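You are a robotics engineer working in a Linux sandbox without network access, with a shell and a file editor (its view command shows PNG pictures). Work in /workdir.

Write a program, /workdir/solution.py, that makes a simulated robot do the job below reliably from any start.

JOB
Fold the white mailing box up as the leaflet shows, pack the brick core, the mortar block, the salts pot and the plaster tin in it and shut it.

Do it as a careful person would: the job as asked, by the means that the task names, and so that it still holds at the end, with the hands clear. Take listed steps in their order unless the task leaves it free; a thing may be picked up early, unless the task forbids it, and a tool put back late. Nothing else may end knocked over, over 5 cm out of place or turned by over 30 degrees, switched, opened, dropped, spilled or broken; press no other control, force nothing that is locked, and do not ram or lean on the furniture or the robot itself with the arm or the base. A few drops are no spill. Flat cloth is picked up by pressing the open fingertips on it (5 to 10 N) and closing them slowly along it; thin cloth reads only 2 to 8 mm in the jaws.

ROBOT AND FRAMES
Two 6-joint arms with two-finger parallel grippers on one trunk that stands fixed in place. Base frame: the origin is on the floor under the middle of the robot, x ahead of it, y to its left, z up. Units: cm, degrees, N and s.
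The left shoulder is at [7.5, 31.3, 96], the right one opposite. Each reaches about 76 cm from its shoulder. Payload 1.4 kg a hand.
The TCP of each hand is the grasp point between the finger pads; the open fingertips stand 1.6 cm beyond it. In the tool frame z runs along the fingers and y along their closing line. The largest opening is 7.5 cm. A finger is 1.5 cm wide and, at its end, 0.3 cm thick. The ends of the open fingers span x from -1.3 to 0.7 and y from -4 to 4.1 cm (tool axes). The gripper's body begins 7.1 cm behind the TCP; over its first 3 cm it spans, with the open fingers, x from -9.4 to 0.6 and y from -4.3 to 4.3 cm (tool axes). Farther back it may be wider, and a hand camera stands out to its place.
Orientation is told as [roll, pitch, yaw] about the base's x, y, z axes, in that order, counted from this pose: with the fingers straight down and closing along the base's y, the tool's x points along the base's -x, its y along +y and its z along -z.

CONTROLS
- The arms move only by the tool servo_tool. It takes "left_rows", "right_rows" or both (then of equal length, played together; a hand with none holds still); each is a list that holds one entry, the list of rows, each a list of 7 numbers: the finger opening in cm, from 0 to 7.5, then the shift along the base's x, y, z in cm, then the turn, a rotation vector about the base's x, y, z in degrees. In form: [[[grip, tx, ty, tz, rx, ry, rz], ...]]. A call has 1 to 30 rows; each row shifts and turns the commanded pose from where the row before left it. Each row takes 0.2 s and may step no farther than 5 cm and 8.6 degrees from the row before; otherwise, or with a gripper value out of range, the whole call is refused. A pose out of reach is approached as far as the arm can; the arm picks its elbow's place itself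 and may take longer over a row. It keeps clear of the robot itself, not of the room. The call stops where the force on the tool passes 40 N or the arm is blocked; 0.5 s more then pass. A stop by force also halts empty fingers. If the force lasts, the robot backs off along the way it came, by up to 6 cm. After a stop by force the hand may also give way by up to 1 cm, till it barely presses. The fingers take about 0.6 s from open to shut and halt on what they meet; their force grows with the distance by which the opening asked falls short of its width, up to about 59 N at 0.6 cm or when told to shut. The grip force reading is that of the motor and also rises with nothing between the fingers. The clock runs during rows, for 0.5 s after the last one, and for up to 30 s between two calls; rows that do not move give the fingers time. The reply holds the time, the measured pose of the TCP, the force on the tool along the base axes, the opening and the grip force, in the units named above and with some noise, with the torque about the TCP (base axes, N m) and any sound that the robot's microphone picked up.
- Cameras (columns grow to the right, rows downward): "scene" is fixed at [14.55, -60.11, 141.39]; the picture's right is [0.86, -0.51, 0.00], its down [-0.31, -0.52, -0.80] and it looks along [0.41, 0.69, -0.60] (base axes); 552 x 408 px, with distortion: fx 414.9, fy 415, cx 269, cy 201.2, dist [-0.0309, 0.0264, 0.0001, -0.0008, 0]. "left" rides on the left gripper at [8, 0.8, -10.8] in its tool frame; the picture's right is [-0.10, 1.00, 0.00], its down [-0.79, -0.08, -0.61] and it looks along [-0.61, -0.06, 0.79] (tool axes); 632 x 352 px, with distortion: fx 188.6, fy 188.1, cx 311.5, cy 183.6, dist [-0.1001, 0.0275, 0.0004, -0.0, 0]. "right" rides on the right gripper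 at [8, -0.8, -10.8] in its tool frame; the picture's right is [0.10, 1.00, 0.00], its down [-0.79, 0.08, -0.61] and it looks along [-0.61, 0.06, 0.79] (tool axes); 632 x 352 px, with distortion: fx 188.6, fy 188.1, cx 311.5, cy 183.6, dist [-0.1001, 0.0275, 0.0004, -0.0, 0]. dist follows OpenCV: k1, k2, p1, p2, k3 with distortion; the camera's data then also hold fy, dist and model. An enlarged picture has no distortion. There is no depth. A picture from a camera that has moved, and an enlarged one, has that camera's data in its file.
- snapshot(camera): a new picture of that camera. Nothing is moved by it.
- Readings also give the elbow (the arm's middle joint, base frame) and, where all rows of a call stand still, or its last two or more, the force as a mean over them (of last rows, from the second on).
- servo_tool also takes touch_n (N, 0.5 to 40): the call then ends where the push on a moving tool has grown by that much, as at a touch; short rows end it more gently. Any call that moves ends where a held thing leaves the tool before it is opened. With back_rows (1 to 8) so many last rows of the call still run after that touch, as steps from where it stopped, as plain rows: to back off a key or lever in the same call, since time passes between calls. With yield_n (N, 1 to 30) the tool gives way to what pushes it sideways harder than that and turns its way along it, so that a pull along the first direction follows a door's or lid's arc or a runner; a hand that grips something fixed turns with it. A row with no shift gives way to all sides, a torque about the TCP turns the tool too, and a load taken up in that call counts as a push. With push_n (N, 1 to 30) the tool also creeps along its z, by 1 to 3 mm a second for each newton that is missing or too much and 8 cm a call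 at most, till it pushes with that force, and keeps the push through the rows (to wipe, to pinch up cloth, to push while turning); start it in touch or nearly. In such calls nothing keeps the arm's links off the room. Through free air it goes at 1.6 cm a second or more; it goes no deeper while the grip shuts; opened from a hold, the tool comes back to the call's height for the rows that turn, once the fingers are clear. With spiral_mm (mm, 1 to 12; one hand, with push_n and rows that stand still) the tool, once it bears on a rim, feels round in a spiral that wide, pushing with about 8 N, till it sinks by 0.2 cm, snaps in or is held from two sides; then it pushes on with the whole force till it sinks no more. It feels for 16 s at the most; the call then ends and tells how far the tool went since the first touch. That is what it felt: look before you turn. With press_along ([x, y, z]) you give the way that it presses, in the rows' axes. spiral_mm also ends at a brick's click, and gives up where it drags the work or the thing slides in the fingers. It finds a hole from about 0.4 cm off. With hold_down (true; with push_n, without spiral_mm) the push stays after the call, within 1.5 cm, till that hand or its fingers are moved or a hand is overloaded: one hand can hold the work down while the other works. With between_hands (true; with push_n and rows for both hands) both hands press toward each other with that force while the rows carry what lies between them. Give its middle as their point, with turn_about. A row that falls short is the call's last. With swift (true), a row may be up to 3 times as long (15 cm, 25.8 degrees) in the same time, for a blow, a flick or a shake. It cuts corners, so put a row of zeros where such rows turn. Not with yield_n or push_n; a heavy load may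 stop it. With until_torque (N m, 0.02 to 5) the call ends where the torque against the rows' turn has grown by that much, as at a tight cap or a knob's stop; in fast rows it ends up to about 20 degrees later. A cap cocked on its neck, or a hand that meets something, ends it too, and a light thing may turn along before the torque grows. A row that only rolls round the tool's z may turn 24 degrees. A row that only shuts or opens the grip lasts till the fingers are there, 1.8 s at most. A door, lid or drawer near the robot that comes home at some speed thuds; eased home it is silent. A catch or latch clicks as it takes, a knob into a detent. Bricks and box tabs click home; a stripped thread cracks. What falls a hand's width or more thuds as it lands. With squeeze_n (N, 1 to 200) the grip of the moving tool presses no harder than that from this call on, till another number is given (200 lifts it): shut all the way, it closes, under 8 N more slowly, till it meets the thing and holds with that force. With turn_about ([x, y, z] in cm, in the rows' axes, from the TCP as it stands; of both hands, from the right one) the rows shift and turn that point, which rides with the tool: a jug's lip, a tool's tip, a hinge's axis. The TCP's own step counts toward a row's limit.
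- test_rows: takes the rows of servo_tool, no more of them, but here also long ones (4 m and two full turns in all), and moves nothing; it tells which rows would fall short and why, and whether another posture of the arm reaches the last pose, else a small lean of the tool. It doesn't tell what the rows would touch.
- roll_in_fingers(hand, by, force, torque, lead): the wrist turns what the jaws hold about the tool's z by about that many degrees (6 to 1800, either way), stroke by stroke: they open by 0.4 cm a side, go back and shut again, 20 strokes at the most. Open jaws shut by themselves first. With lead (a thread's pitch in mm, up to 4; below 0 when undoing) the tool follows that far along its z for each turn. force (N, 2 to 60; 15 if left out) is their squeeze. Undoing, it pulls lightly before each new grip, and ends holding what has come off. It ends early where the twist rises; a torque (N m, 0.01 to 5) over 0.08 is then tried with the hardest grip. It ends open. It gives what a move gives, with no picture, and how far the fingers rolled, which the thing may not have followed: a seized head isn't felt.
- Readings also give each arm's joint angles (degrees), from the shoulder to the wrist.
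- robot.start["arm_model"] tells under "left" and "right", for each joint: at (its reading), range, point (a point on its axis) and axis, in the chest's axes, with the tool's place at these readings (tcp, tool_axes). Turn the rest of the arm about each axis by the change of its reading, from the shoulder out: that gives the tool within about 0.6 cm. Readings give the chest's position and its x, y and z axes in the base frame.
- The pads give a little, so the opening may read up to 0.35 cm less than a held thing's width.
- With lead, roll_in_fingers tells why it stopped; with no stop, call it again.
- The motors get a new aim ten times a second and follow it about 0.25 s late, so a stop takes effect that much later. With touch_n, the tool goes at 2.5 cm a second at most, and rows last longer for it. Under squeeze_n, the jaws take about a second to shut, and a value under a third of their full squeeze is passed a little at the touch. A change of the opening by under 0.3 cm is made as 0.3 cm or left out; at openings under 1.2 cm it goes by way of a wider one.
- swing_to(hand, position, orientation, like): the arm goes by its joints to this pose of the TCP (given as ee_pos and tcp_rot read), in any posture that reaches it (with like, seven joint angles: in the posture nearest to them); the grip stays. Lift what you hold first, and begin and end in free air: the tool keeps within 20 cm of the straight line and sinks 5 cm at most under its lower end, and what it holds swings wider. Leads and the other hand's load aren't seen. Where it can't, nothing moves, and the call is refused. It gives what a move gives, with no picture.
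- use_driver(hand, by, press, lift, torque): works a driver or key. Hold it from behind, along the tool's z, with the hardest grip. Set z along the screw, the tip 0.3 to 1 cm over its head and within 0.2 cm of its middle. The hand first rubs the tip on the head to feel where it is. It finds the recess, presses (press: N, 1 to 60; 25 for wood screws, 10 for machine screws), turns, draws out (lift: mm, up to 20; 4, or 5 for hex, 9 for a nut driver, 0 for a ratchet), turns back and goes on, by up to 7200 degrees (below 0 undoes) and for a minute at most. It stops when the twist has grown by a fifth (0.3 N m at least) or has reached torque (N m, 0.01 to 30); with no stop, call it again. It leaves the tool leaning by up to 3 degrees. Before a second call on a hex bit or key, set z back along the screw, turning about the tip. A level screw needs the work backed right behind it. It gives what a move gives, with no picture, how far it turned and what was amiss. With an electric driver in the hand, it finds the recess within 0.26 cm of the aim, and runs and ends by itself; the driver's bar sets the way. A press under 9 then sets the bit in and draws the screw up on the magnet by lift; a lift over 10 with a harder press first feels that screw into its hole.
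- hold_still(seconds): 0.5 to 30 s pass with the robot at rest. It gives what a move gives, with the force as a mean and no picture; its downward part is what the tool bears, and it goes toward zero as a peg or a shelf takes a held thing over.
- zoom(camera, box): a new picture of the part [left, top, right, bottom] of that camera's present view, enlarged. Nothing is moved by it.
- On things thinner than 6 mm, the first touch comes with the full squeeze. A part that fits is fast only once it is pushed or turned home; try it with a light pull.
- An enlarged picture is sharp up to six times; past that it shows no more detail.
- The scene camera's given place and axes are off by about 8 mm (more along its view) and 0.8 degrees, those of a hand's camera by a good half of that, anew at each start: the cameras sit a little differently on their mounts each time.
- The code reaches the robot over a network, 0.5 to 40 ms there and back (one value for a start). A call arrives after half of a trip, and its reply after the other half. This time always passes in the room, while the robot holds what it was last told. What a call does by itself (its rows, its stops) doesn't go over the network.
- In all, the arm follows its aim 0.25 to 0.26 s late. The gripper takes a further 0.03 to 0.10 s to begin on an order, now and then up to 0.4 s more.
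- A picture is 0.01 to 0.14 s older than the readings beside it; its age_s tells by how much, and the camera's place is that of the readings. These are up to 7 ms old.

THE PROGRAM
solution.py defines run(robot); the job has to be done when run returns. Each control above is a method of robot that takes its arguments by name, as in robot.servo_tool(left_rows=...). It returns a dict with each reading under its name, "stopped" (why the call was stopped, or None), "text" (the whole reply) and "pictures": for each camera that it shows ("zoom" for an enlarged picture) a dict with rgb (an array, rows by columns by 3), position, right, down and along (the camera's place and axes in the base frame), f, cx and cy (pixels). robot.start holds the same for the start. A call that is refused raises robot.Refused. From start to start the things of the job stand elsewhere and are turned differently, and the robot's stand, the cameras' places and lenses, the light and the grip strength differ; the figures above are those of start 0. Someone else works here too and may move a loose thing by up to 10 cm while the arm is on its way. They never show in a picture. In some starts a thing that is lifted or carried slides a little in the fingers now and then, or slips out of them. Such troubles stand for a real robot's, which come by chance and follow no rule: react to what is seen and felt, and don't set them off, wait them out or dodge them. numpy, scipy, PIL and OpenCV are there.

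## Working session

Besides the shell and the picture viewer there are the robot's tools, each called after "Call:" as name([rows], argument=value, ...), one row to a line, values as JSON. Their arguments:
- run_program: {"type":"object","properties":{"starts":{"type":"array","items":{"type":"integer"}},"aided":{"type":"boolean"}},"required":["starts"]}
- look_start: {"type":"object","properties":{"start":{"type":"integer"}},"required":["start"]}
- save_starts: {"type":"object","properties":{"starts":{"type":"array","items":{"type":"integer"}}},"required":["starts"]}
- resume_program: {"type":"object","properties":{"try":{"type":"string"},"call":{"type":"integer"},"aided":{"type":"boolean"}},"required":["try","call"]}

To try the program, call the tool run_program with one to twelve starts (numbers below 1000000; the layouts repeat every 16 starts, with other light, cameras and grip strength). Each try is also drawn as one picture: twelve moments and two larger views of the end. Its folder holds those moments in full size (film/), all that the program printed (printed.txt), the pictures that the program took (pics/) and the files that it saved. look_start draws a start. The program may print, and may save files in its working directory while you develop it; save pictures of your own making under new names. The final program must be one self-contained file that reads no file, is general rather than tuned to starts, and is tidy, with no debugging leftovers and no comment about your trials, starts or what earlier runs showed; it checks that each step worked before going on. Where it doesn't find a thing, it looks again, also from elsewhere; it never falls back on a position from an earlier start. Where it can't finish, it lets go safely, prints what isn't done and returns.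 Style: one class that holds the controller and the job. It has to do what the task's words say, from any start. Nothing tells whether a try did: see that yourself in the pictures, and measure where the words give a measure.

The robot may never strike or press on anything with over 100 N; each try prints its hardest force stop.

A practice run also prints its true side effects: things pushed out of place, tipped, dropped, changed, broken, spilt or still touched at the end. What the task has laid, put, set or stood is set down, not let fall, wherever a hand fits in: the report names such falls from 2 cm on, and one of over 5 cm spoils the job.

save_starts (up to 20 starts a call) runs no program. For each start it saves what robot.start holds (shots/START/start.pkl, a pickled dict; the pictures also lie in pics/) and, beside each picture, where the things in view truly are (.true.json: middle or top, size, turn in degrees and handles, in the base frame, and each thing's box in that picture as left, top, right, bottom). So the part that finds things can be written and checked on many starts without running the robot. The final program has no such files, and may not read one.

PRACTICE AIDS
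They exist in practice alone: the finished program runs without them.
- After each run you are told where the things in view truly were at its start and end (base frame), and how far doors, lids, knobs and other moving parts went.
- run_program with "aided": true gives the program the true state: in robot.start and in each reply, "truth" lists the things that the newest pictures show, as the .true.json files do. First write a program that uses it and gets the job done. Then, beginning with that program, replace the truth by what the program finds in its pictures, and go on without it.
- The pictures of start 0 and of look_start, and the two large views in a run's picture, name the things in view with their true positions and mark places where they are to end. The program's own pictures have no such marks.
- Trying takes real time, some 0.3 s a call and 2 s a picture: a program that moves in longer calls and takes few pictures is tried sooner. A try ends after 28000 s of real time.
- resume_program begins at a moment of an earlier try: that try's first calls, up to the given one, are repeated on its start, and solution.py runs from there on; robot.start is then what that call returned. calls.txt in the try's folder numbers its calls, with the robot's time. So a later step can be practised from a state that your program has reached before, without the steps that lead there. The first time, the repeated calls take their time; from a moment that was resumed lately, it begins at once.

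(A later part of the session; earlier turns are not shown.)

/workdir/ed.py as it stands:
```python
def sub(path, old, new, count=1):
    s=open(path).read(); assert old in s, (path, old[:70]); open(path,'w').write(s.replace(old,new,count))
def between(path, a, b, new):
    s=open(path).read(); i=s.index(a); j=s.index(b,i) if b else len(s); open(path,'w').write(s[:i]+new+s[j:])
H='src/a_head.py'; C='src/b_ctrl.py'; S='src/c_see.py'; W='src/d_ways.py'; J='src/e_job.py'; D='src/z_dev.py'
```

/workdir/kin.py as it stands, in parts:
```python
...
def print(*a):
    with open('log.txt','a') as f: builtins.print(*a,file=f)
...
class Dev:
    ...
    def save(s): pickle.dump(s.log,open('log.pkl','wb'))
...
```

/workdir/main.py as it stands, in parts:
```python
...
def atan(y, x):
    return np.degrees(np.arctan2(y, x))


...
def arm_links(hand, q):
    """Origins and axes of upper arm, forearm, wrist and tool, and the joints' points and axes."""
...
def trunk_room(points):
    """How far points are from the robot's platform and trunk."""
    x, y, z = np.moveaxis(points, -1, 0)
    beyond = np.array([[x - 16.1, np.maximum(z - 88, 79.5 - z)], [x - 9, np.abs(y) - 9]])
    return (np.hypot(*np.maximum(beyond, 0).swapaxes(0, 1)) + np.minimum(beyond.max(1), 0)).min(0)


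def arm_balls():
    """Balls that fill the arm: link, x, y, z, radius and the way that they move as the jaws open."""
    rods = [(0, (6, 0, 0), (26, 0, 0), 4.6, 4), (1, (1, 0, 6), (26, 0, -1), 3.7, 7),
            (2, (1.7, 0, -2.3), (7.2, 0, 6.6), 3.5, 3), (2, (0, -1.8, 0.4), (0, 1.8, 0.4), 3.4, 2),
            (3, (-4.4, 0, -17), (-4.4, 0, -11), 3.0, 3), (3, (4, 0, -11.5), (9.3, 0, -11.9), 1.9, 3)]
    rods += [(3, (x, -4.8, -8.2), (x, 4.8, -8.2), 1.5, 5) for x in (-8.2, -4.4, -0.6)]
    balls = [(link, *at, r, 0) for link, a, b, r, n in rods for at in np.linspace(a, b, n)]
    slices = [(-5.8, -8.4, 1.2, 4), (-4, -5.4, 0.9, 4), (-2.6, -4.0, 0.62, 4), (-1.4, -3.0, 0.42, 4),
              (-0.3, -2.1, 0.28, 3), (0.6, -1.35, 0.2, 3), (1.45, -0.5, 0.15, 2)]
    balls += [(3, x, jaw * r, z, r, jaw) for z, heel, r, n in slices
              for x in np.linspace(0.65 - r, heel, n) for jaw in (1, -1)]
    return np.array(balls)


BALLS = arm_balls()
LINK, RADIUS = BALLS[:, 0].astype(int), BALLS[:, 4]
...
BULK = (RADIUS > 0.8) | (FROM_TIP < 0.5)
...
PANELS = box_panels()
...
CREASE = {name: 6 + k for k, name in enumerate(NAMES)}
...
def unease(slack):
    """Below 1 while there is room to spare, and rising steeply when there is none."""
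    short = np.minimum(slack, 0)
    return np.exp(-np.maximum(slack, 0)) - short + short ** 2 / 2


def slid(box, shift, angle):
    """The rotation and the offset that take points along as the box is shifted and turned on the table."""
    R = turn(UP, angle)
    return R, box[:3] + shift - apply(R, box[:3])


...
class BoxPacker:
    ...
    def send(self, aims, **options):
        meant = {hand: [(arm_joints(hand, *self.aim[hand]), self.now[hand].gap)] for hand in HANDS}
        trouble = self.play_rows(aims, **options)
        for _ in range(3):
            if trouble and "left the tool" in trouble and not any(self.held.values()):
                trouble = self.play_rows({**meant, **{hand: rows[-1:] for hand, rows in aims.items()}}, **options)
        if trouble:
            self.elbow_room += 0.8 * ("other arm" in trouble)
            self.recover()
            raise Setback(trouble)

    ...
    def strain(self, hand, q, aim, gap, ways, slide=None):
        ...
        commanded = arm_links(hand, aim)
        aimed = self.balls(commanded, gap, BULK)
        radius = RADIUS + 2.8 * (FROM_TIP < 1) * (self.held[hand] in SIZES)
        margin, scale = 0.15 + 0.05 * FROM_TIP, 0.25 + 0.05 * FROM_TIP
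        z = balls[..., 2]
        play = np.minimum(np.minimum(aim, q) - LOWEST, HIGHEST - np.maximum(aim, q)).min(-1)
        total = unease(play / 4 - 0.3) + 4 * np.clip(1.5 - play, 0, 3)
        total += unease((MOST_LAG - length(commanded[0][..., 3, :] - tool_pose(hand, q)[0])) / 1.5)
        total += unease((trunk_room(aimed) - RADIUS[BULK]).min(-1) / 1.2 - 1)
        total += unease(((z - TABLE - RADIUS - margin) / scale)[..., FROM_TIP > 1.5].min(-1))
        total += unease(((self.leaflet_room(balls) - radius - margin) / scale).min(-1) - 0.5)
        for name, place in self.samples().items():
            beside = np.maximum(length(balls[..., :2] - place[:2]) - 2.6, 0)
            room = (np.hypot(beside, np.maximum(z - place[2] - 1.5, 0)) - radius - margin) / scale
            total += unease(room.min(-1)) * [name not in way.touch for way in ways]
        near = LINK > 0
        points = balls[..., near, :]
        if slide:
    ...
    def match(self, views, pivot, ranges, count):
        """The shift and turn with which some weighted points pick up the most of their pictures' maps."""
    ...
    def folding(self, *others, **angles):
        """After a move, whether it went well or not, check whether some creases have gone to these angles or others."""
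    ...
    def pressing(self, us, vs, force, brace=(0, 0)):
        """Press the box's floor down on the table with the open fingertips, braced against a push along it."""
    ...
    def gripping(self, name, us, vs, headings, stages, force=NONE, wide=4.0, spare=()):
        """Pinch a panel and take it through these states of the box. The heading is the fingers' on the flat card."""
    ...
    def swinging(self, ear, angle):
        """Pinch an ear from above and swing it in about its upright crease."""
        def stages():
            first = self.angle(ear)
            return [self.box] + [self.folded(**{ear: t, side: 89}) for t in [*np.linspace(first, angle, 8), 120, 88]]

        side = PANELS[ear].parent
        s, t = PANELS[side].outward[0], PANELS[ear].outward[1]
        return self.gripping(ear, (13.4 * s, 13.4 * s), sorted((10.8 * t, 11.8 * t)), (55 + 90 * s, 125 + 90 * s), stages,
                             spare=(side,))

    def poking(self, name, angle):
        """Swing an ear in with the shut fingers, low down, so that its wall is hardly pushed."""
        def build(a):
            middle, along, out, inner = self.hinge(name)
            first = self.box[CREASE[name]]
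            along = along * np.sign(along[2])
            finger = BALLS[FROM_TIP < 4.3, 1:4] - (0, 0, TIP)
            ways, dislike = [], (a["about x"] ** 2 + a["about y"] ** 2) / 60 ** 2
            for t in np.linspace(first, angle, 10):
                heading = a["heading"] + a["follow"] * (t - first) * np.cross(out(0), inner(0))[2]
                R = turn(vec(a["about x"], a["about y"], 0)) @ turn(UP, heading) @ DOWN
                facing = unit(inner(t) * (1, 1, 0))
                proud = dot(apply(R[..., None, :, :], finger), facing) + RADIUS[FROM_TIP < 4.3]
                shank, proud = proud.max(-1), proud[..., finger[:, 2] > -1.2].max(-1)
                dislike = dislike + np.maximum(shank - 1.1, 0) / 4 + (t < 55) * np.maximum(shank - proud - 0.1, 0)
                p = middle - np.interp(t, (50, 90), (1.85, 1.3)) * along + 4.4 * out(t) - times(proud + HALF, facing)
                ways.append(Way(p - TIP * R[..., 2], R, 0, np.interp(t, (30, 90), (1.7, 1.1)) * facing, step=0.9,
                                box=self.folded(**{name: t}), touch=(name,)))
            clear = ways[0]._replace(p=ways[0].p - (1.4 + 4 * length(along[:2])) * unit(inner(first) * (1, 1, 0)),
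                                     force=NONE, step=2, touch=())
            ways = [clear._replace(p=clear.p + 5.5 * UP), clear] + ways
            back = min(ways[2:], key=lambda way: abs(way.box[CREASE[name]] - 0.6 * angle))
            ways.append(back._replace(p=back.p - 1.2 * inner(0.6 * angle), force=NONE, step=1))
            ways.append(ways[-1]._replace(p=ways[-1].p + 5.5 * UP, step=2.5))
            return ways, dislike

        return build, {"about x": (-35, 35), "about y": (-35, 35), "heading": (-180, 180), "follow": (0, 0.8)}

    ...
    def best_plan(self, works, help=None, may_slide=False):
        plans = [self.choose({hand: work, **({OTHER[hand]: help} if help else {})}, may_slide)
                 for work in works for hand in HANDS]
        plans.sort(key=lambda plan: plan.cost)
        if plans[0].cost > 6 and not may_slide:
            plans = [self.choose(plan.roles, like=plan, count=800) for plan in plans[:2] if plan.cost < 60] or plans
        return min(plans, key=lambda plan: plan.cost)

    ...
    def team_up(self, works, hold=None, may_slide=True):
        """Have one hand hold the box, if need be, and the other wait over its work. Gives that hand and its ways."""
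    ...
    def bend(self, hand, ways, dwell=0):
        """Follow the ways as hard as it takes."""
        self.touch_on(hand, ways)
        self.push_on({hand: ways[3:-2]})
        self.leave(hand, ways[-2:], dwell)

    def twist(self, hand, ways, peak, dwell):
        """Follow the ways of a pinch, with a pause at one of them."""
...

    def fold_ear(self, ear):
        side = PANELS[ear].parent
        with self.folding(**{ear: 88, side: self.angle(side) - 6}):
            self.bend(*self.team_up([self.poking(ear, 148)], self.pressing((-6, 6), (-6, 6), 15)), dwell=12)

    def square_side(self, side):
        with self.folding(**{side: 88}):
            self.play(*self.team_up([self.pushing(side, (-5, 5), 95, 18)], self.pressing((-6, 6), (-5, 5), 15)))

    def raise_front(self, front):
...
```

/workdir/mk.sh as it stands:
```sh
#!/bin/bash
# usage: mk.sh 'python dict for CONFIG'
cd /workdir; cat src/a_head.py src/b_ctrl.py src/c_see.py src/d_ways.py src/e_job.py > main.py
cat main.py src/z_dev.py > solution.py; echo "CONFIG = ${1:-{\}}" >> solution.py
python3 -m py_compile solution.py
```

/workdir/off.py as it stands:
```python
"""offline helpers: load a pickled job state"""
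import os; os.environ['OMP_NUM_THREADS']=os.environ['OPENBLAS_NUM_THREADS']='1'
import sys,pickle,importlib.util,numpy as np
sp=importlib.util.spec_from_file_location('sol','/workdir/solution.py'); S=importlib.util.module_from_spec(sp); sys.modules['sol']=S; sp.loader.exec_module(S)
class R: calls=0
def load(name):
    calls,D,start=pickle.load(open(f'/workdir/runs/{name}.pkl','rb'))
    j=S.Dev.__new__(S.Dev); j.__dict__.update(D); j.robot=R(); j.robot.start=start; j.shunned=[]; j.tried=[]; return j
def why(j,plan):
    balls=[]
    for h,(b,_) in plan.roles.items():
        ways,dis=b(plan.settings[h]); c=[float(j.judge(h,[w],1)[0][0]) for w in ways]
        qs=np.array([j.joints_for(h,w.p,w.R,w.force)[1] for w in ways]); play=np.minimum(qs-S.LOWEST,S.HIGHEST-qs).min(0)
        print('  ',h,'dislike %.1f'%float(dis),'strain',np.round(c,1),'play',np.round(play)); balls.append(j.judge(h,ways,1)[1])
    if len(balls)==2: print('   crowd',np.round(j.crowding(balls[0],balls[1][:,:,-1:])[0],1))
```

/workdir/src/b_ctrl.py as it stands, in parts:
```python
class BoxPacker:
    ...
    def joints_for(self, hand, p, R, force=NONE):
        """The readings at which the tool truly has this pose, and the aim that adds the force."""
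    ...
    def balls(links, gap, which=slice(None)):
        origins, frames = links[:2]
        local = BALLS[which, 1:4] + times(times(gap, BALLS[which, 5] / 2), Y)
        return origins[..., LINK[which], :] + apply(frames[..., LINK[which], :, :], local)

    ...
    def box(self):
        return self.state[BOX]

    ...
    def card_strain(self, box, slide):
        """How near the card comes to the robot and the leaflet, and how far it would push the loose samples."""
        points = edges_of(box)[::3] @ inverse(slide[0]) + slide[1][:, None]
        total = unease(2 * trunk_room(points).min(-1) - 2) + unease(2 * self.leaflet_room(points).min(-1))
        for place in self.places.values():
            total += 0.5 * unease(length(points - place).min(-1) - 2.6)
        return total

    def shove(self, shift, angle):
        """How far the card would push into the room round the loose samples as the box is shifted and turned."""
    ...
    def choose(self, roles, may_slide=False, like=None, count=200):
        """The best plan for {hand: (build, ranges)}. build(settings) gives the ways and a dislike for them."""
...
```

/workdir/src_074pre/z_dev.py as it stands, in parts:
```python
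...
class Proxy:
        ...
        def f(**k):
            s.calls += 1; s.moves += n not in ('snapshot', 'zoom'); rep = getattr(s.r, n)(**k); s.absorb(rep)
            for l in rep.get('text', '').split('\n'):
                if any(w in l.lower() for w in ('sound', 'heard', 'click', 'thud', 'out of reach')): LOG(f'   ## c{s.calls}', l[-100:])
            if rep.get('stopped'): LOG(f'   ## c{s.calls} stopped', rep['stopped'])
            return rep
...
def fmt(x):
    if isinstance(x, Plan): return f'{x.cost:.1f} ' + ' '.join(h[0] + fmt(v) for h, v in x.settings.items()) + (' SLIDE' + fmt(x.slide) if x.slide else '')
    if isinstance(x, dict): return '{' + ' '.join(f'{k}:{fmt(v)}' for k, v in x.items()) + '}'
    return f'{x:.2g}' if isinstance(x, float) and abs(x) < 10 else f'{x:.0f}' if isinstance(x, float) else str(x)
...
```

```bash
cd /workdir && cat > _b.py <<'EOF'
from off import *
j=load('073_start99/state8'); ear='back ear+'
print(j.box[S.POSE],j.nearest,j.places,j.leaflet[1],S.atan(j.leaflet[0][1,0],j.leaflet[0][0,0]))
b0=j.box.copy()
for x,y,t in [(-2.8,8,33),(-2.8,0,50),(-2.8,5,45),(-2.8,-3,60),(0.9,.8,65),(-2.8,2,65)]:
    sh=np.array([[x,y,0.]]); t=np.array([t*1.])
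    j.box[:]=b0
    a=(j.shove(sh,t),j.card_strain(j.box,S.slid(j.box,sh/2,t/2)),j.card_strain(j.box,S.slid(j.box,sh,t)))
    j.box[S.POSE]+=(x,y,t[0])
    print(x,y,t,a,j.choose({'left':j.swinging(ear,148)}).cost)
EOF
python3 _b.py; python3 -c "
from PIL import Image
im=Image.open('/workdir/runs/073_start99/film.png'); print(im.size); im.resize((im.size[0]*2//3,im.size[1]*2//3)).save('/tmp/f.png')"
```

```text
[ 43.95  -1.54 -36.43] 41.197615910857074 {'brick core': array([58.6 , 37.98, 75.45]), 'mortar block': array([34.94, 22.49, 75.4 ]), 'salts pot': array([ 37.63, -24.94,  75.5 ]), 'plaster tin': array([ 60.65, -41.83,  75.3 ])} [72.68  3.07 74.  ] -3.6835866378066946
-2.8 8 [33.] (array([12.08]), array([1.35]), array([0.44])) 55.312321009903215
-2.8 0 [50.] (array([12.47]), array([0.64]), array([0.66])) 15.698169725842295
-2.8 5 [45.] (array([15.28]), array([0.8]), array([0.01])) 34.99485269795914
-2.8 -3 [60.] (array([12.8]), array([1.73]), array([2.49])) 3.344451483725938
0.9 0.8 [65.] (array([11.44]), array([1.15]), array([0.5])) 1.3828093902563574
-2.8 2 [65.] (array([13.51]), array([1.41]), array([0.07])) 0.4510845478515996
(1280, 1000)
```

View /tmp/f.png

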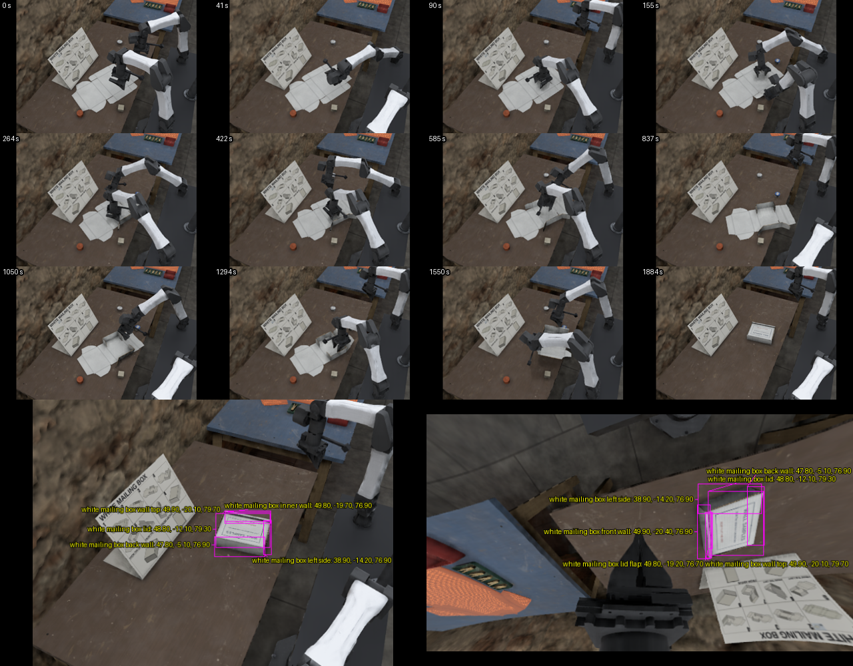

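```bash
cd /workdir && grep -h -B7 "setback the arm would meet the robot" runs/073_start10[34]/log.txt | cut -c1-200; cat > _b.py <<'EOF'
from off import *
def show(j,hand,ear,a):
    ways=j.poking(ear,148)[0](dict(zip(('about x','about y','heading','follow'),a)))[0]
    for w in ways[:3]:
        q,aim=j.joints_for(hand,w.p,w.R,w.force); B=j.balls(S.arm_links(hand,aim),w.gap); room=S.trunk_room(B)-S.RADIUS
        print(np.round(aim),*['L%d %.1f %s%s'%(l,room[S.LINK==l].min(),np.round(B[S.LINK==l][room[S.LINK==l].argmin()]),np.round(S.BALLS[S.LINK==l][room[S.LINK==l].argmin(),1:5],1)) for l in range(4)],sep='\n   ') if w is ways[1] else 0
show(load('073_start99/state12'),'left','front ear-',(-3.2,-18,-180,.44))
show(load('073_start99/state13'),'left','front ear-',(-3,-20,180,.45))
show(load('073_start99/state14'),'left','front ear-',(-2.6,-17,180,.4))
EOF
python3 _b.py
```

```text
   . c280 r z3.2 -0.4 0.0 0.0 F 0.9 -0.2 -1.1 g 0.22 | at=45.6,4.1,29/0
   . c282 r | at=45.7,4.2,29/0
 c285 seen 638-13 all 638-13 
 c285 then 5.5 r{about x:14 about y:-16 heading:180 follow:0.32} l{u:4 v:3.5 heading:-73 lean:-11 effort:0.97}
   . c288 l z0.1 -0.3 0.1 -0.0 F 0.0 -0.3 -8.0 g 6.01 | 
   . c289 l z-0.0 -0.3 0.0 0.1 F -0.3 -0.1 -13.0 g 6.01 | 
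   ## c290 s the arm can: row 13 (row 13: the arm would meet the robot's body; short by 0.4 cm and 1.0 degrees)
 c295 setback the arm would meet the robot's body
--
 c345 seen 28-2 all 432-18 fe-=93 
== 7 fold_ear back ear- call 345 t=606 cpu=105
 c345 plan 11.9 r{about x:35 about y:-19 heading:82 follow:0} l{u:5.5 v:-0.32 heading:-110 lean:-15 effort:1}
 c345 else 10.6 r{about x:31 about y:-29 heading:107 follow:0.15} l{u:4.5 v:1.1 heading:-82 lean:-31 effort:0.94} SLIDE{x:4 y:-0.45 turn:-14}
   . c348 l z0.3 -0.1 0.2 0.2 F 0.5 -1.2 -10.0 g 5.88 | 
   . c349 l z0.1 -0.1 0.0 0.3 F 0.8 -1.4 -16.0 g 5.88 | 
   ## c354  as the arm can: row 1 (row 1: the arm would meet the robot's body; short by 1.2 cm and 0.0 degrees)
 c359 setback the arm would meet the robot's body
[-67.  33. 120.  15.  14. 113.]
   L0 2.4 [ 12.  15. 118.][26.   0.   0.   4.6]
   L1 2.0 [ 15.  10. 121.][1.  0.  6.  3.7]
   L2 4.4 [22. -7. 93.][7.2 0.  6.6 3.5]
   L3 0.8 [18.  2. 82.][-8.2 -4.8 -8.2  1.5]
[-68.  34. 120.  14.  16. 112.]
   L0 2.1 [ 12.  15. 118.][26.   0.   0.   4.6]
   L1 1.7 [ 14.  10. 121.][1.  0.  6.  3.7]
   L2 3.8 [22. -8. 93.][7.2 0.  6.6 3.5]
   L3 0.7 [18.  2. 82.][-8.2 -4.8 -8.2  1.5]
[-66.  34. 118.  17.  14. 113.]
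   L0 2.4 [ 13.  15. 118.][26.   0.   0.   4.6]
   L1 2.2 [ 15.  10. 121.][1.  0.  6.  3.7]
   L2 4.9 [23. -8. 93.][7.2 0.  6.6 3.5]
   L3 1.1 [19.  2. 82.][-8.2 -4.8 -8.2  1.5]
```

```bash
cd /workdir && python3 - <<'EOF'
from ed import *
sub(H,'''    rods += [(3, (x, -4.8, -8.2), (x, 4.8, -8.2), 1.5, 5) for x in (-8.2, -4.4, -0.6)]
''','''    rods += [(3, (x, -4.8, -8.2), (x, 4.8, -8.2), 1.5, 5) for x in (-8.2, -4.4, -0.6)]
    rods += [(3, (-9.1, -5.7, -7.4), (-9.1, 5.7, -7.4), 0.9, 2)]
''')
sub(C,'''        total += unease((trunk_room(aimed) - RADIUS[BULK]).min(-1) / 1.2 - 1)
''','''        room = (trunk_room(aimed) - RADIUS[BULK]).min(-1) - self.elbow_room
        total += unease(room / 1.2 - 1) + 3 * np.clip(0.6 - room, 0, 2)
''')
sub(C,'0.8 * ("other arm" in trouble)','0.8 * ("would meet" in trouble)')
sub(W,'''        return self.gripping(ear, (13.4 * s, 13.4 * s), sorted((10.8 * t, 11.8 * t)), (55 + 90 * s, 125 + 90 * s), stages,
                             spare=(side,))''','''        return self.gripping(ear, (13.4 * s, 13.4 * s), sorted((10.9 * t, 11.6 * t)), (55 + 90 * s, 125 + 90 * s), stages,
                             wide=5.0, spare=(side,))''')
sub(W,'''            ways, dislike = [], (a["about x"] ** 2 + a["about y"] ** 2) / 60 ** 2''','''            ways, dislike = [], 3 + (a["about x"] ** 2 + a["about y"] ** 2) / 60 ** 2''')
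sub(W,'''"""Swing an ear in with the shut fingers, low down, so that its wall is hardly pushed."""''','''"""Push an ear in with the shut fingers, low down, so that its wall hardly gives. It reaches farther than a pinch."""''')
between(J,'    def fold_ear(self, ear):','    def square_side(','''    def fold_ear(self, ear):
        with self.folding(**{ear: 88, PANELS[ear].parent: 88}):
            hand, ways = self.team_up([self.swinging(ear, 149), self.poking(ear, 148)], self.pressing((-6, 6), (-17, 23), 12))
            if ways[0].gap:
                self.twist(hand, ways, 10, 12)
            else:
                self.bend(hand, ways, 12)

''')
EOF
grep -n "def between" -A8 ed.py; ./mk.sh "{'tries':6}" && grep -n "def fold_ear" -A12 main.py && cat > _b.py <<'EOF'
from off import *
j=load('073_start99/state8'); ear='back ear+'
W=lambda:[j.swinging(ear,149),j.poking(ear,148)]; H=j.pressing((-6,6),(-17,23),12)
p=j.best_plan(W(),H); print(S.fmt(p)); p=j.best_plan(W(),H,True); print(S.fmt(p))
j=load('073_start103/state4'); H=j.pressing((-6,6),(-17,23),12)
p=j.best_plan(W(),H); print(S.fmt(p)); why(j,p)
for w in j.ways(p,next(iter(p.roles))): print(np.round(w.p,1),w.gap,round(w.box[S.CREASE[ear]]),np.round(j.joints_for('left',w.p,w.R)[0]))
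EOF
python3 _b.py
```

```text
3:def between(path, a, b, new):
4-    s=open(path).read(); i=s.index(a); j=s.index(b,i) if b else len(s); open(path,'w').write(s[:i]+new+s[j:])
5-H='src/a_head.py'; C='src/b_ctrl.py'; S='src/c_see.py'; W='src/d_ways.py'; J='src/e_job.py'; D='src/z_dev.py'
1879:    def fold_ear(self, ear):
1880-        with self.folding(**{ear: 88, PANELS[ear].parent: 88}):
1881-            hand, ways = self.team_up([self.swinging(ear, 149), self.poking(ear, 148)], self.pressing((-6, 6), (-17, 23), 12))
1882-            if ways[0].gap:
1883-                self.twist(hand, ways, 10, 12)
1884-            else:
1885-                self.bend(hand, ways, 12)
1886-
1887-    def square_side(self, side):
1888-        with self.folding(**{side: 88}):
1889-            self.play(*self.team_up([self.pushing(side, (-5, 5), 95, 18)], self.pressing((-6, 6), (-5, 5), 15)))
1890-
1891-    def raise_front(self, front):
13.2 r{about x:11 about y:-19 heading:-73 follow:0.68} l{u:-4.7 v:23 heading:-52 lean:-32 effort:0.93}
10.3 r{about x:25 about y:1.5 heading:-51 follow:0.65} l{u:-6 v:16 heading:38 lean:-12 effort:0.81} SLIDE{x:-2.8 y:0.73 turn:-19}
0.4 l{u:13 v:11 heading:179 flip:-0.45} r{u:-1.5 v:-14 heading:-72 lean:-6.2 effort:1}
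   left dislike 0.0 strain [0.2 0.2 0.2 0.2 0.  0.  0.  0.  0.  0.  0.  0.  0.  0.  0.  0.2] play [120.  55.  13.   7.  83.   9.]
   right dislike 0.0 strain [0.  0.  0.1] play [122.  81.  59.  40.  81.  17.]
   crowd [0.  0.  0.  0.  0.  0.  0.  0.  0.  0.1 0.1 0.1 0.  0.  0.  0. ]
[52.5 10.5 85.3] 5.0 -42 [-27.  61.  40.  81.  -3. 109.]
[52.1 10.7 78.8] 5.0 -42 [-27.  62.  54.  66.  -3. 109.]
[52.1 10.7 78.8] 0 -42 [-27.  62.  54.  66.  -3. 109.]
[51.8 10.7 78.9] 0 -42 [-28.  57.  63.  59.  -2. 109.]
[50.4 11.6 79. ] 0 -15 [-28.  59.  59.  61.  -2.  81.]
[48.7 11.7 79. ] 0 13 [-27.  61.  56.  64.  -2.  54.]
[47.1 11.1 79. ] 0 40 [-27.  62.  53.  65.  -3.  27.]
[46.   9.8 79. ] 0 67 [-26.  63.  52.  66.  -3.   1.]
[45.7  8.2 79.1] 0 94 [-26.  62.  53.  65.  -4. -26.]
[46.1  6.5 79. ] 0 122 [-25.  61.  56.  64.  -5. -53.]
[47.2  5.2 79. ] 0 149 [-25.  59.  59.  61.  -5. -80.]
[46.   6.6 79. ] 0 120 [-25.  61.  55.  64.  -5. -51.]
[45.7  8.6 79.1] 0 88 [-26.  63.  53.  66.  -4. -20.]
[45.7  8.6 79.1] 0 88 [-26.  63.  53.  66.  -4. -20.]
[45.7  8.6 79.1] 2.5 88 [-26.  63.  53.  66.  -4. -20.]
[45.9  8.5 85.5] 2.5 88 [-26.  61.  40.  79.  -4. -20.]
```

```bash
cd /workdir && sed -n 355,378p runs/073_start103/log.txt | cut -c1-200; echo; sed -n 378,398p runs/073_start105/log.txt | cut -c1-200; echo;  sed -n 425,440p runs/073_start110/log.txt | cut -c1-200
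```

```text
 c631 plan 0.5 l{heading:-35 lean:-25 turn:-30 u:0.21 v:0.52}
 c634 sample brick core left 0.85 48.8,40.7,18 true 49.7,40.2,-179
   . c636 l z0.5 -0.1 -0.1 -0.0 F 0.0 0.2 -0.1 g 7.5 | back=29
   . c638 l z3.3 -0.3 -0.2 -0.3 F -0.1 0.4 1.1 g 4.31 | 
   . c643 l z0.4 -0.5 0.6 -0.2 F 0.2 -0.1 -2.0 g 4.31 | 
   . c644 l z0.6 -0.3 0.1 -0.2 F -0.0 0.8 1.3 g 5.74 | at=51.3,-5.0,17/0
 c648 seen 527-79 all 527-79 
== 18 pack mortar block call 648 t=1196 cpu=257
 c648 plan 1.2 l{heading:-83 lean:-8.1 turn:51 u:0.33 v:0.65}
 c650 sample mortar block left 0.93 48.3,51.3,9 true 47.7,51.4,11
   . c653 l z2.6 -0.1 0.3 2.1 F 2.3 0.1 -7.9 g 7.37 | 
 c659 setback the mortar block isn't in the fingers as it should be
 c662 seen 301-89 all 301-89 
== 19 pack mortar block AGAIN2 call 662 t=1222 cpu=263
 c663 sample mortar block scene 0.75 44.8,53.8,44 true 45.8,53.5,134
 c663 plan 1.0 l{heading:-45 lean:-23 turn:-37 u:-0.6 v:0.42}
 c665 sample mortar block left 0.65 45.3,53.2,44 true 45.8,53.5,134
   . c667 l z0.5 -0.2 0.2 -0.1 F 0.2 -0.1 -0.9 g 7.48 | 
   . c669 l z3.2 -0.2 -0.0 -0.4 F 0.0 0.1 0.4 g 3.98 | 
   . c674 l z0.4 -0.5 0.4 -0.3 F 0.3 0.0 -1.8 g 3.98 | 
   . c675 l z0.7 -0.3 0.0 -0.1 F 0.2 0.3 0.6 g 5.46 | 
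 c679 seen 564-78 all 564-78 
== 20 pack salts pot call 679 t=1248 cpu=270
 c679 plan 1.1 r{heading:-34 lean:-28 turn:35 u:-0.25 v:0.11}

   . c666 l z0.4 -0.1 0.2 -0.2 F -0.1 -0.2 0.1 g 7.4 | back=30 be-=86
   . c669 l z3.5 0.1 0.1 -0.1 F -0.0 -0.2 -0.4 g 4.33 | 
   . c674 l z0.8 -0.2 0.7 0.2 F 0.4 -1.1 -3.9 g 4.32 | 
   . c675 l z0.9 0.1 0.3 0.0 F -0.1 -0.5 -0.3 g 5.78 | 
   . c676 l z8.1 0.2 0.6 -0.7 F -1.3 1.3 3.9 g 5.78 | 
 c679 seen 480-51 all 480-51 
== 17 pack mortar block call 679 t=1222 cpu=271
 c679 plan 1.2 l{heading:-17 lean:-23 turn:-55 u:-0.37 v:0.66}
 c681 sample mortar block left 0.87 54.3,32.0,-15 true 53.9,33.3,-105
   . c685 l z0.3 -0.2 0.3 -0.2 F 0.4 -0.5 -0.3 g 7.42 | 
 c689 setback the mortar block isn't in the fingers as it should be
 c692 seen 613-91 all 613-91 
== 18 pack mortar block AGAIN2 call 692 t=1246 cpu=277
 c693 sample mortar block scene 0.4 67.0,7.0,-20 true 50.4,41.1,-107
 c695 sample mortar block left 0.38 50.3,-7.2,32 true 50.4,41.1,-107
 c697 sample mortar block right 0.78 50.7,40.0,-26 true 50.4,41.1,-107
 c697 plan 1.2 l{heading:-24 lean:-24 turn:-26 u:0.4 v:-0.1}
 c699 sample mortar block left 0.81 50.7,40.3,-18 true 50.4,41.1,-107
   . c702 l z0.3 -0.2 0.3 -0.3 F 0.5 -0.3 -0.2 g 7.49 | 
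   . c705 l z3.2 -0.1 0.1 -0.4 F 0.9 -0.1 -0.8 g 3.98 | 
   . c710 l z0.6 -0.3 0.6 -0.1 F 0.6 -1.0 -3.9 g 3.98 | 

   . c725 l z1.1 -0.1 -0.1 -0.0 F 0.4 -0.1 0.3 g 5.77 | 
 c729 seen 279-26 all 279-26 
== 19 pack mortar block call 729 t=1298 cpu=290
 c729 plan 4.0 r{heading:18 lean:-23 turn:21 u:0.35 v:-0.22}
 c732 sample mortar block right 0.34 56.5,-36.5,23 true 35.7,45.1,121
 c733 sample mortar block left 0.27 69.1,-23.0,-13 true 35.7,45.1,121
 c734 sample mortar block scene 0.31 56.2,-36.3,50 true 35.7,45.1,121
 c734 setback the mortar block isn't there
 c737 seen 555-77 all 555-77 
== 20 pack mortar block AGAIN2 call 737 t=1310 cpu=294
 c738 sample mortar block scene 0.64 35.3,45.8,33 true 35.7,45.1,121
 c738 plan 3.7 l{heading:28 lean:-40 turn:-32 u:0.47 v:0.5}
 c740 sample mortar block left 0.72 35.3,45.7,31 true 35.7,45.1,121
   . c742 l z0.8 0.0 0.0 0.0 F 0.4 0.1 -0.0 g 7.48 | 
   . c744 l z3.5 -0.1 -0.0 -0.2 F -0.1 -0.1 1.2 g 3.98 | 
   . c749 l z0.5 -0.3 0.5 -0.2 F 1.2 -1.0 -3.2 g 3.98 | 
```

```bash
cd /workdir && sed -n 278,330p runs/073_start100/log.txt | cut -c1-200; echo; sed -n 280,308p runs/073_start104/log.txt | cut -c1-200
```

```text
   . c509 r z6.9 -0.1 -1.0 -0.3 F 0.1 4.8 -2.3 | 
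   . c510 r z6.9 -0.1 -1.0 -0.3 F 0.2 6.0 -3.0 | 
   . c511 r z6.9 -0.2 -1.1 -0.3 F 0.3 6.7 -3.2 | 
   . c513 r | front=51 fe+=88 top=1
 c517 seen 62-4 all 428-36 front=51 top=3 inner=2 
== 12 roll_front inner call 517 t=889 cpu=158
 c517 plan 4.0 r{place:2.4 slant:-23 flip:-0.21 lean:13} l{u:-2.1 v:2.7 heading:-90 lean:-39 effort:0.94}
   . c520 l z0.4 -0.4 0.2 0.0 F 0.5 -0.5 -8.0 g 6.09 | 
   . c521 l z0.3 -0.3 0.2 0.1 F 0.1 -0.2 -13.7 g 6.05 | 
   . c531 r z7.0 0.0 -0.2 0.0 F 0.3 1.1 -1.0 g 7.31 | front=56 at=38.5,2.8,-24/0
   . c532 r z8.5 -0.0 -0.1 -0.0 F 0.1 1.0 0.3 g 7.31 | front=72
   . c533 r z8.4 -0.1 -0.8 -0.4 F -0.2 3.3 -0.5 g 7.28 | front=90 inner=12 fe+=90 top=15
   . c534 r z8.5 -0.2 -0.8 -0.4 F -0.1 4.5 0.4 g 7.28 | 
   . c535 r z8.9 0.1 -0.1 -0.1 F -0.0 4.4 1.4 g 7.28 | fe+=92 top=21
   . c536 r z9.2 0.2 1.9 1.1 F 0.1 1.2 -0.1 g 7.31 | front=78 inner=1 fe+=88 top=9
   . c537 r z6.6 -0.9 -0.6 -1.1 F -0.2 -0.9 2.0 g 7.31 | front=55
   . c538 r z7.4 -0.4 0.2 -0.6 F 0.1 -1.6 5.8 g 7.31 | front=61
   . c539 r z7.1 0.1 0.3 0.3 F 0.8 0.5 0.7 g 7.31 | front=68
   . c540 r z4.4 -0.2 -1.6 -1.1 F 0.1 -0.2 0.6 g 7.31 | front=51
   . c541 r z1.2 -1.1 -4.5 -2.8 F -0.9 1.1 -0.4 g 7.31 | front=35
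   . c542 r z1.1 -1.1 -4.3 -2.0 F 0.2 2.9 -6.9 g 7.31 | 
   . c543 r z1.8 -1.3 -4.2 0.9 F 2.1 2.5 -13.9 g 3.29 | front=37 inner=7 top=52
   . c544 r z1.8 -1.3 -4.2 0.9 F 2.8 4.2 -17.4 g 3.29 | 
   . c545 r z1.8 -1.4 -4.3 0.9 F 3.3 5.7 -19.6 g 3.29 | 
   . c546 r z8.7 -0.1 -0.1 0.0 F -0.1 -0.0 0.1 g 7.49 | front=42 inner=5 top=26
 c546 setback the card didn't move as it should
 c550 seen 50-2 all 422-35 inner=19 
== 13 roll_front inner AGAIN2 call 550 t=949 cpu=184
 c550 plan 4.1 r{place:-1 slant:-7.8 flip:0.64 lean:11} l{u:0.94 v:4.4 heading:-139 lean:-28 effort:1}
   . c554 l z0.3 0.2 -0.0 -0.0 F 0.1 -0.1 -9.2 g 6.09 | 
   . c555 l z0.2 0.3 -0.0 0.1 F -0.0 -0.1 -15.9 g 6.09 | 
   . c566 r z7.1 0.1 0.1 0.1 F -0.1 0.3 0.3 g 7.49 | front=47
   . c567 r z8.3 -0.1 -0.1 -0.2 F -0.1 1.1 -0.1 g 7.49 | front=68
   . c568 r z7.5 -0.1 -0.1 -0.3 F -0.7 1.4 -0.3 g 7.49 | front=90 inner=10 fe+=92 top=43
   . c569 r z6.4 -0.1 -0.2 -0.1 F 0.2 1.8 -2.4 g 7.49 | inner=13 top=53
   . c570 r z5.5 0.1 -0.1 0.2 F 0.6 1.0 -4.1 g 7.49 | inner=15 top=61
   . c571 r z4.7 -0.0 0.2 0.1 F -0.2 -0.8 -3.9 g 7.49 | fe+=94 top=72
   . c572 r z3.5 0.0 -0.2 -0.2 F -0.7 -2.2 -4.0 g 7.49 | front=87 fe-=89 fe+=89 s+=89 top=92
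   . c573 r z2.9 -0.0 -0.1 -0.0 F -0.5 -2.2 -4.6 g 7.49 | inner=18 s-=90 top=97
   . c574 r z2.4 -0.0 -0.3 -0.1 F -0.0 -1.1 -5.6 g 5.49 | inner=31
   . c575 r z1.6 -0.0 -0.2 -0.2 F -0.5 -1.7 -3.9 g 5.21 | inner=38
   . c576 r z0.9 -0.1 0.1 -0.1 F -0.3 -1.8 -3.6 g 4.27 | front=89 inner=48
   . c577 r z0.4 -0.2 0.0 -0.4 F -0.4 -2.2 -2.1 g 3.08 | inner=60 at=38.5,2.7,-24/0
   . c578 r z0.4 -0.2 0.0 -0.4 F -0.1 -2.1 -1.4 g 3.08 | 
   . c579 r z0.4 -0.2 -0.0 -0.4 F -0.0 -2.2 -0.3 g 3.08 | 
   . c580 r z0.4 -0.1 0.0 -0.2 F -0.8 -2.5 -3.7 | inner=110 top=70 at=38.6,2.8,-25/0
 c581 gap 0.88 32
   . c582 r z3.8 0.1 -0.2 0.0 F -0.6 -0.2 1.0 g 1.26 | 
   . c583 r z3.9 0.1 -0.1 0.1 F -0.3 -0.1 0.4 | s-=88 at=38.5,2.7,-25/0
   . c584 l | at=38.6,2.7,-24/0
   ## c586 heard: click, click
   . c586 r z3.5 -0.0 2.7 -0.0 F -0.0 -2.3 -7.5 | inner=96 top=84 at=40.2,5.3,-27/0
 c586 rock 1.6 54

   . c522 r | front=52 top=1
 c526 seen 129-20 all 455-45 front=49 top=4 inner=5 
== 13 roll_front inner call 526 t=946 cpu=207
 c526 plan 4.8 r{place:-0.65 slant:-8.4 flip:-0.93 lean:12} l{u:-0.0072 v:4.8 heading:45 lean:18 effort:1}
 c526 else 3.4 r{place:-0.8 slant:0.057 flip:-0.22 lean:12} l{u:-2.3 v:4.5 heading:-44 lean:-29 effort:0.97} SLIDE{x:-4.7 y:-3.7 turn:-6.6}
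   . c529 l z0.3 2.7 -0.4 0.2 F -2.3 -1.0 -8.3 g 6.02 | fe+=87 s+=67
   . c530 l z0.0 2.8 -0.6 0.2 F -1.4 -1.4 -15.2 g 6.02 | 
   . c540 r z7.1 0.0 -0.2 0.1 F -0.2 0.6 -0.3 g 7.28 | front=54
   . c541 r z8.3 -0.1 0.2 -0.3 F -0.2 0.5 1.6 g 7.28 | front=73
   . c542 r z8.4 -0.1 -0.6 -0.4 F -0.0 3.3 -0.7 g 7.24 | front=91 inner=10 fe-=108 fe+=95 top=13
   . c543 r z8.5 -0.2 -0.4 -0.3 F 0.3 3.7 0.6 g 7.24 | fe-=110 at=45.7,-1.8,18/0
   . c544 r z8.0 -0.2 -0.9 0.2 F 1.2 5.0 -1.7 g 7.24 | inner=12 fe+=99 top=22 at=45.7,-1.7,18/0
   . c545 r z7.8 -0.2 -0.7 0.0 F 1.0 5.3 -2.0 g 7.24 | top=26
   . c546 r z6.6 -0.2 -0.6 0.1 F 0.8 4.6 -2.9 g 7.24 | fe+=110 top=45
   . c547 r z6.0 -0.2 -0.6 0.8 F 1.1 4.0 -7.4 g 7.28 | fe+=113 top=50
   . c548 r z5.9 -0.2 -0.5 0.7 F 0.9 4.0 -9.8 g 7.28 | fe-=113 fe+=115
   . c549 r z5.8 -0.2 -0.5 0.7 F 0.6 4.0 -11.4 g 7.28 | fe-=115 top=52
   . c550 r z5.6 -0.1 -0.5 1.1 F 0.9 4.1 -15.3 g 7.31 | inner=14 fe+=117
   . c551 r z5.5 -0.1 -0.4 1.2 F 0.7 4.1 -17.9 g 7.31 | top=54
   . c552 r z5.5 -0.1 -0.4 1.2 F 0.5 4.1 -20.3 g 7.31 | 
   . c553 r z5.3 -0.1 -0.4 2.0 F 0.7 3.8 -25.7 g 7.35 | fe-=124 fe+=120 s+=69 top=56
   . c554 r z5.1 -0.1 -0.3 1.9 F 0.5 3.5 -27.6 g 7.35 | fe-=127 fe+=122
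   . c555 r z5.0 -0.2 -0.3 1.8 F 0.1 2.9 -28.0 g 7.35 | top=58
   . c556 r z11.7 0.1 0.1 -0.2 F -0.1 -0.1 -0.7 g 7.31 | front=52 inner=1 fe-=94 fe+=87 top=31
 c556 setback the card didn't move as it should
   . c557 l | s+=81
 c560 seen 11-5 all 568-57 inner=9 
 c565 seen 22-0 all 830-114 inner=15 
== 14 roll_front inner AGAIN2 call 565 t=1017 cpu=237
```

```bash
cd /workdir && grep -c "raise_side" runs/073_*/log.txt; sed -n 62,130p runs/073_start96/log.txt | cut -c1-190; python3 - <<'EOF'
import re,glob,numpy as np
R=[]
for f in glob.glob('runs/073_*/log.txt')+glob.glob('runs/069_*/log.txt'):
    step=''
    for l in open(f):
        if l.startswith('=='): step=l.split()[2]; n=0
        m=re.match(r'   \. c(\d+) (\w) z(\S+) (\S+) (\S+) (\S+) F (\S+) (\S+) (\S+) g (\S+)',l)
        if m and 5.6<float(m[10])<6.3 and float(m[9])<-5 and step!='pack': R.append((np.hypot(float(m[4]),float(m[5])),f[5:17],step,m[1]))
R.sort(reverse=True); print(len(R)); print([(round(a,1),*b) for a,*b in R[:16]])
EOF
```

```text
runs/073_start100/log.txt:4
runs/073_start101/log.txt:3
runs/073_start102/log.txt:5
runs/073_start103/log.txt:2
runs/073_start104/log.txt:3
runs/073_start105/log.txt:2
runs/073_start107/log.txt:4
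runs/073_start110/log.txt:3
runs/073_start111/log.txt:6
runs/073_start96/log.txt:8
runs/073_start97/log.txt:4
runs/073_start99/log.txt:6
   . c135 r z3.9 -0.3 0.0 -0.3 F 3.0 0.1 -1.0 | s-=109
   . c136 r z3.3 -0.5 0.0 -0.5 F 3.0 0.1 -1.6 | s-=118
   . c137 r z2.8 -0.4 0.1 -0.5 F 2.3 -0.1 -1.9 | s-=130
   . c138 r z2.7 -0.4 0.1 -0.5 F 2.6 -0.1 -2.9 | s-=134
   . c139 r z2.5 -0.5 0.1 -0.4 F 4.1 -0.1 -5.5 | be-=-2 fe-=-2 s-=136
   . c140 r z2.3 -0.5 0.2 -0.2 F 5.4 -0.0 -8.5 | be-=-8 fe-=-8 s-=139
   . c141 r z2.0 -0.5 0.3 -0.1 F 6.1 -0.2 -11.3 | be-=-16 fe-=-16 s-=143
   . c142 r z1.8 -0.5 0.5 0.1 F 7.1 -0.3 -15.3 | be-=-23 fe-=-23 s-=146
   . c143 r z1.7 -0.4 0.5 0.0 F 6.4 -1.0 -15.4 | be-=-29 fe-=-29 s-=148
   . c144 r z1.5 -0.4 0.5 -0.1 F 5.7 -1.6 -15.1 | be-=-35 fe-=-35
   . c146 r | be-=-39 fe-=-39 s-=94
 c150 seen 125-14 all 514-22 s-=95 fe-=-37 be-=-37 
== 4 raise_side side+ call 150 t=239 cpu=23
 c150 plan 4.8 l{place:4.5 slant:18 flip:-0.54} r{u:-3 v:-3.5 heading:127 lean:-36 effort:0.86}
 c150 else 5.5 l{place:1.7 slant:19 flip:-0.45} r{u:-5.3 v:-2.8 heading:14 lean:-20 effort:0.83} SLIDE{x:-4.8 y:4.4 turn:-20}
   . c154 r z0.2 0.0 -0.2 0.1 F 2.0 0.4 -12.9 g 6.08 | at=47.5,7.9,18/0
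   . c155 r z-0.1 0.2 -0.1 0.2 F 3.2 0.5 -22.5 g 6.08 | 
   . c165 l z0.2 0.0 0.2 0.0 F 0.4 -0.5 -4.4 g 3.95 | 
   . c166 l z0.1 -0.0 0.0 0.1 F -4.8 -0.6 -5.0 g 3.98 | 
   ## c167 stopped stopped in row 3 (left hand): the arm was blocked (hand on something outside); the commanded pose is now the measured one
 c172 setback stopped in row 3 (left hand): the arm was blocked (hand on something outside); the commanded pose is now the measured one
 c175 seen 116-4 all 348-31 s+=2 fe+=-0 be+=0 
== 5 raise_side side+ AGAIN2 call 175 t=280 cpu=35
 c175 plan 5.1 l{place:4.5 slant:17 flip:-0.097} r{u:-2.8 v:-3.5 heading:-51 lean:10 effort:0.81}
 c175 else 3.0 l{place:4.5 slant:15 flip:0.95} r{u:-2.3 v:-3.5 heading:-64 lean:16 effort:1} SLIDE{x:-5 y:-7.6 turn:4.7}
 c175 plan 0.0 l{u:-13 v:4 heading:-1.4 flip:0.039}
   . c181 l z3.1 -0.1 0.0 -0.1 F 0.0 -0.0 0.4 g 3.96 | at=47.2,8.0,19/0
   . c183 l z3.1 -0.0 0.1 -0.1 F -0.0 -0.1 0.3 | at=47.3,8.0,19/0
   . c184 l z3.1 0.0 0.0 -0.1 F -0.1 -0.0 0.6 g 0.2 | at=46.2,6.1,20/0
   . c185 l z3.1 -0.0 0.1 -0.1 F 0.0 -0.2 -0.1 g 0.2 | s-=96 at=45.0,4.2,21/0
   . c186 l z3.1 0.0 0.0 -0.0 F 0.0 -0.2 -0.8 g 0.2 | at=43.8,2.2,22/0
   . c187 l z3.1 -0.0 0.1 -0.1 F 0.1 -0.2 -0.2 g 0.2 | at=42.6,0.4,24/0
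   . c189 l | at=42.6,0.3,24/0
 c192 seen 476-43 all 476-43 
 c192 then 2.8 l{place:4.5 slant:15 flip:0.95} r{u:-2.3 v:-3.5 heading:-64 lean:16 effort:1}
   . c196 r z0.0 -0.0 -0.2 0.1 F 2.6 0.0 -14.9 g 6.1 | s-=94
   . c197 r z-0.2 0.1 -0.2 0.2 F 4.2 0.1 -26.4 g 6.1 | 
   . c202 l | at=42.6,0.4,24/0
   . c207 l z0.3 -0.1 -0.1 0.1 F 0.4 -0.4 -5.3 g 3.98 | 
   . c208 l z0.3 -0.3 -0.3 0.2 F -5.3 -0.1 -5.3 g 4.04 | 
   . c209 l z0.4 -0.2 -0.5 0.3 F -9.4 0.4 -3.7 g 4.08 | 
   ## c210 stopped stopped in row 1 (left hand): the arm was blocked (hand on something outside); the commanded pose is now the measured one
 c215 setback stopped in row 1 (left hand): the arm was blocked (hand on something outside); the commanded pose is now the measured one
 c218 seen 130-2 all 319-10 s+=2 fe+=-0 be+=0 
== 6 raise_side side+ AGAIN3 call 218 t=345 cpu=46
 c218 plan 5.7 l{place:3.7 slant:17 flip:0.32} r{u:-4.6 v:-0.34 heading:27 lean:-30 effort:0.87}
 c218 else 4.0 l{place:4.3 slant:21 flip:0.28} r{u:-3.7 v:-3.5 heading:-46 lean:14 effort:0.87} SLIDE{x:1.9 y:-1.3 turn:12}
 c218 plan 0.0 r{u:-13 v:-2.3 heading:0.36 flip:-0.4}
   . c223 r z3.1 -0.0 0.0 -0.0 F -0.0 0.0 -0.6 g 4.15 | at=42.4,0.4,26/0
   . c224 r z2.9 -0.1 -0.0 -0.3 F -0.1 0.2 0.8 | s-=97 at=42.2,0.3,25/0
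   . c225 r z2.9 -0.2 -0.0 -0.2 F 0.0 0.1 0.5 g 0.2 | at=42.5,0.1,28/0
   . c226 r z2.9 -0.2 -0.1 -0.3 F 0.0 0.2 0.7 g 0.2 | at=42.9,-0.3,31/0
   . c227 r z2.9 -0.3 -0.1 -0.2 F 0.1 0.3 0.9 g 0.2 | at=43.4,-0.7,34/0
   . c228 r z2.9 -0.4 -0.2 -0.2 F 0.2 0.4 1.1 g 0.2 | at=43.9,-1.1,36/0
   . c230 r | s-=95
 c233 seen 361-22 all 361-22 
 c233 then 3.7 l{place:4.5 slant:19 flip:0.34} r{u:-5.5 v:-3.5 heading:-14 lean:11 effort:0.94}
   . c236 r z-0.1 0.5 -0.2 -0.1 F 2.5 -0.5 -13.5 g 5.98 | 
   . c237 r z-0.3 0.6 -0.2 0.0 F 4.4 -1.1 -23.4 g 5.98 | 
   . c245 l z0.3 0.0 0.1 0.1 F 0.2 -0.7 -5.7 g 3.9 | 
   . c246 l z0.3 -0.3 -0.2 0.2 F -5.7 -0.4 -5.3 g 3.95 | 
   . c247 l z0.5 -0.4 -0.3 0.4 F -9.7 0.2 -3.9 g 3.98 | 
   ## c248 stopped stopped in row 1 (left hand): the arm was blocked (hand on something outside); the commanded pose is now the measured one
 c253 setback stopped in row 1 (left hand): the arm was blocked (hand on something outside); the commanded pose is now the measured one
 c256 seen 126-2 all 382-22 s+=0 fe+=-0 be+=1 
== 7 raise_side side+ AGAIN4 call 256 t=393 cpu=56
 c256 plan 4.2 l{place:4.5 slant:14 flip:1} r{u:-3.7 v:-3.3 heading:-37 lean:19 effort:0.91}
   . c259 r z-0.0 0.4 -0.4 -0.0 F 2.9 0.1 -13.3 g 6.1 | at=43.4,-1.2,38/0
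   . c260 r z-0.2 0.5 -0.3 0.0 F 4.8 -0.3 -22.6 g 6.1 | 
855
[(np.float64(2.9), '073_start104', 'roll_front', '530'), (np.float64(2.7), '073_start104', 'roll_front', '529'), (np.float64(1.5), '073_start107', 'raise_side', '35'), (np.float64(1.4), '073_start107', 'raise_side', '34'), (np.float64(1.1), '073_start101', 'raise_side', '47'), (np.float64(1.1), '069_start83/', 'raise_side', '83'), (np.float64(1.1), '073_start101', 'raise_side', '46'), (np.float64(1.1), '073_start101', 'raise_side', '45'), (np.float64(1.1), '069_start88/', 'raise_side', '178'), (np.float64(1.1), '069_start83/', 'raise_side', '82'), (np.float64(1.0), '069_start83/', 'raise_side', '34'), (np.float64(0.9), '069_start89/', 'roll_front', '480'), (np.float64(0.9), '069_start83/', 'raise_side', '35'), (np.float64(0.9), '073_start101', 'raise_side', '43'), (np.float64(0.9), '069_start90/', 'raise_side', '276'), (np.float64(0.9), '069_start84/', 'roll_front', '655')]
```

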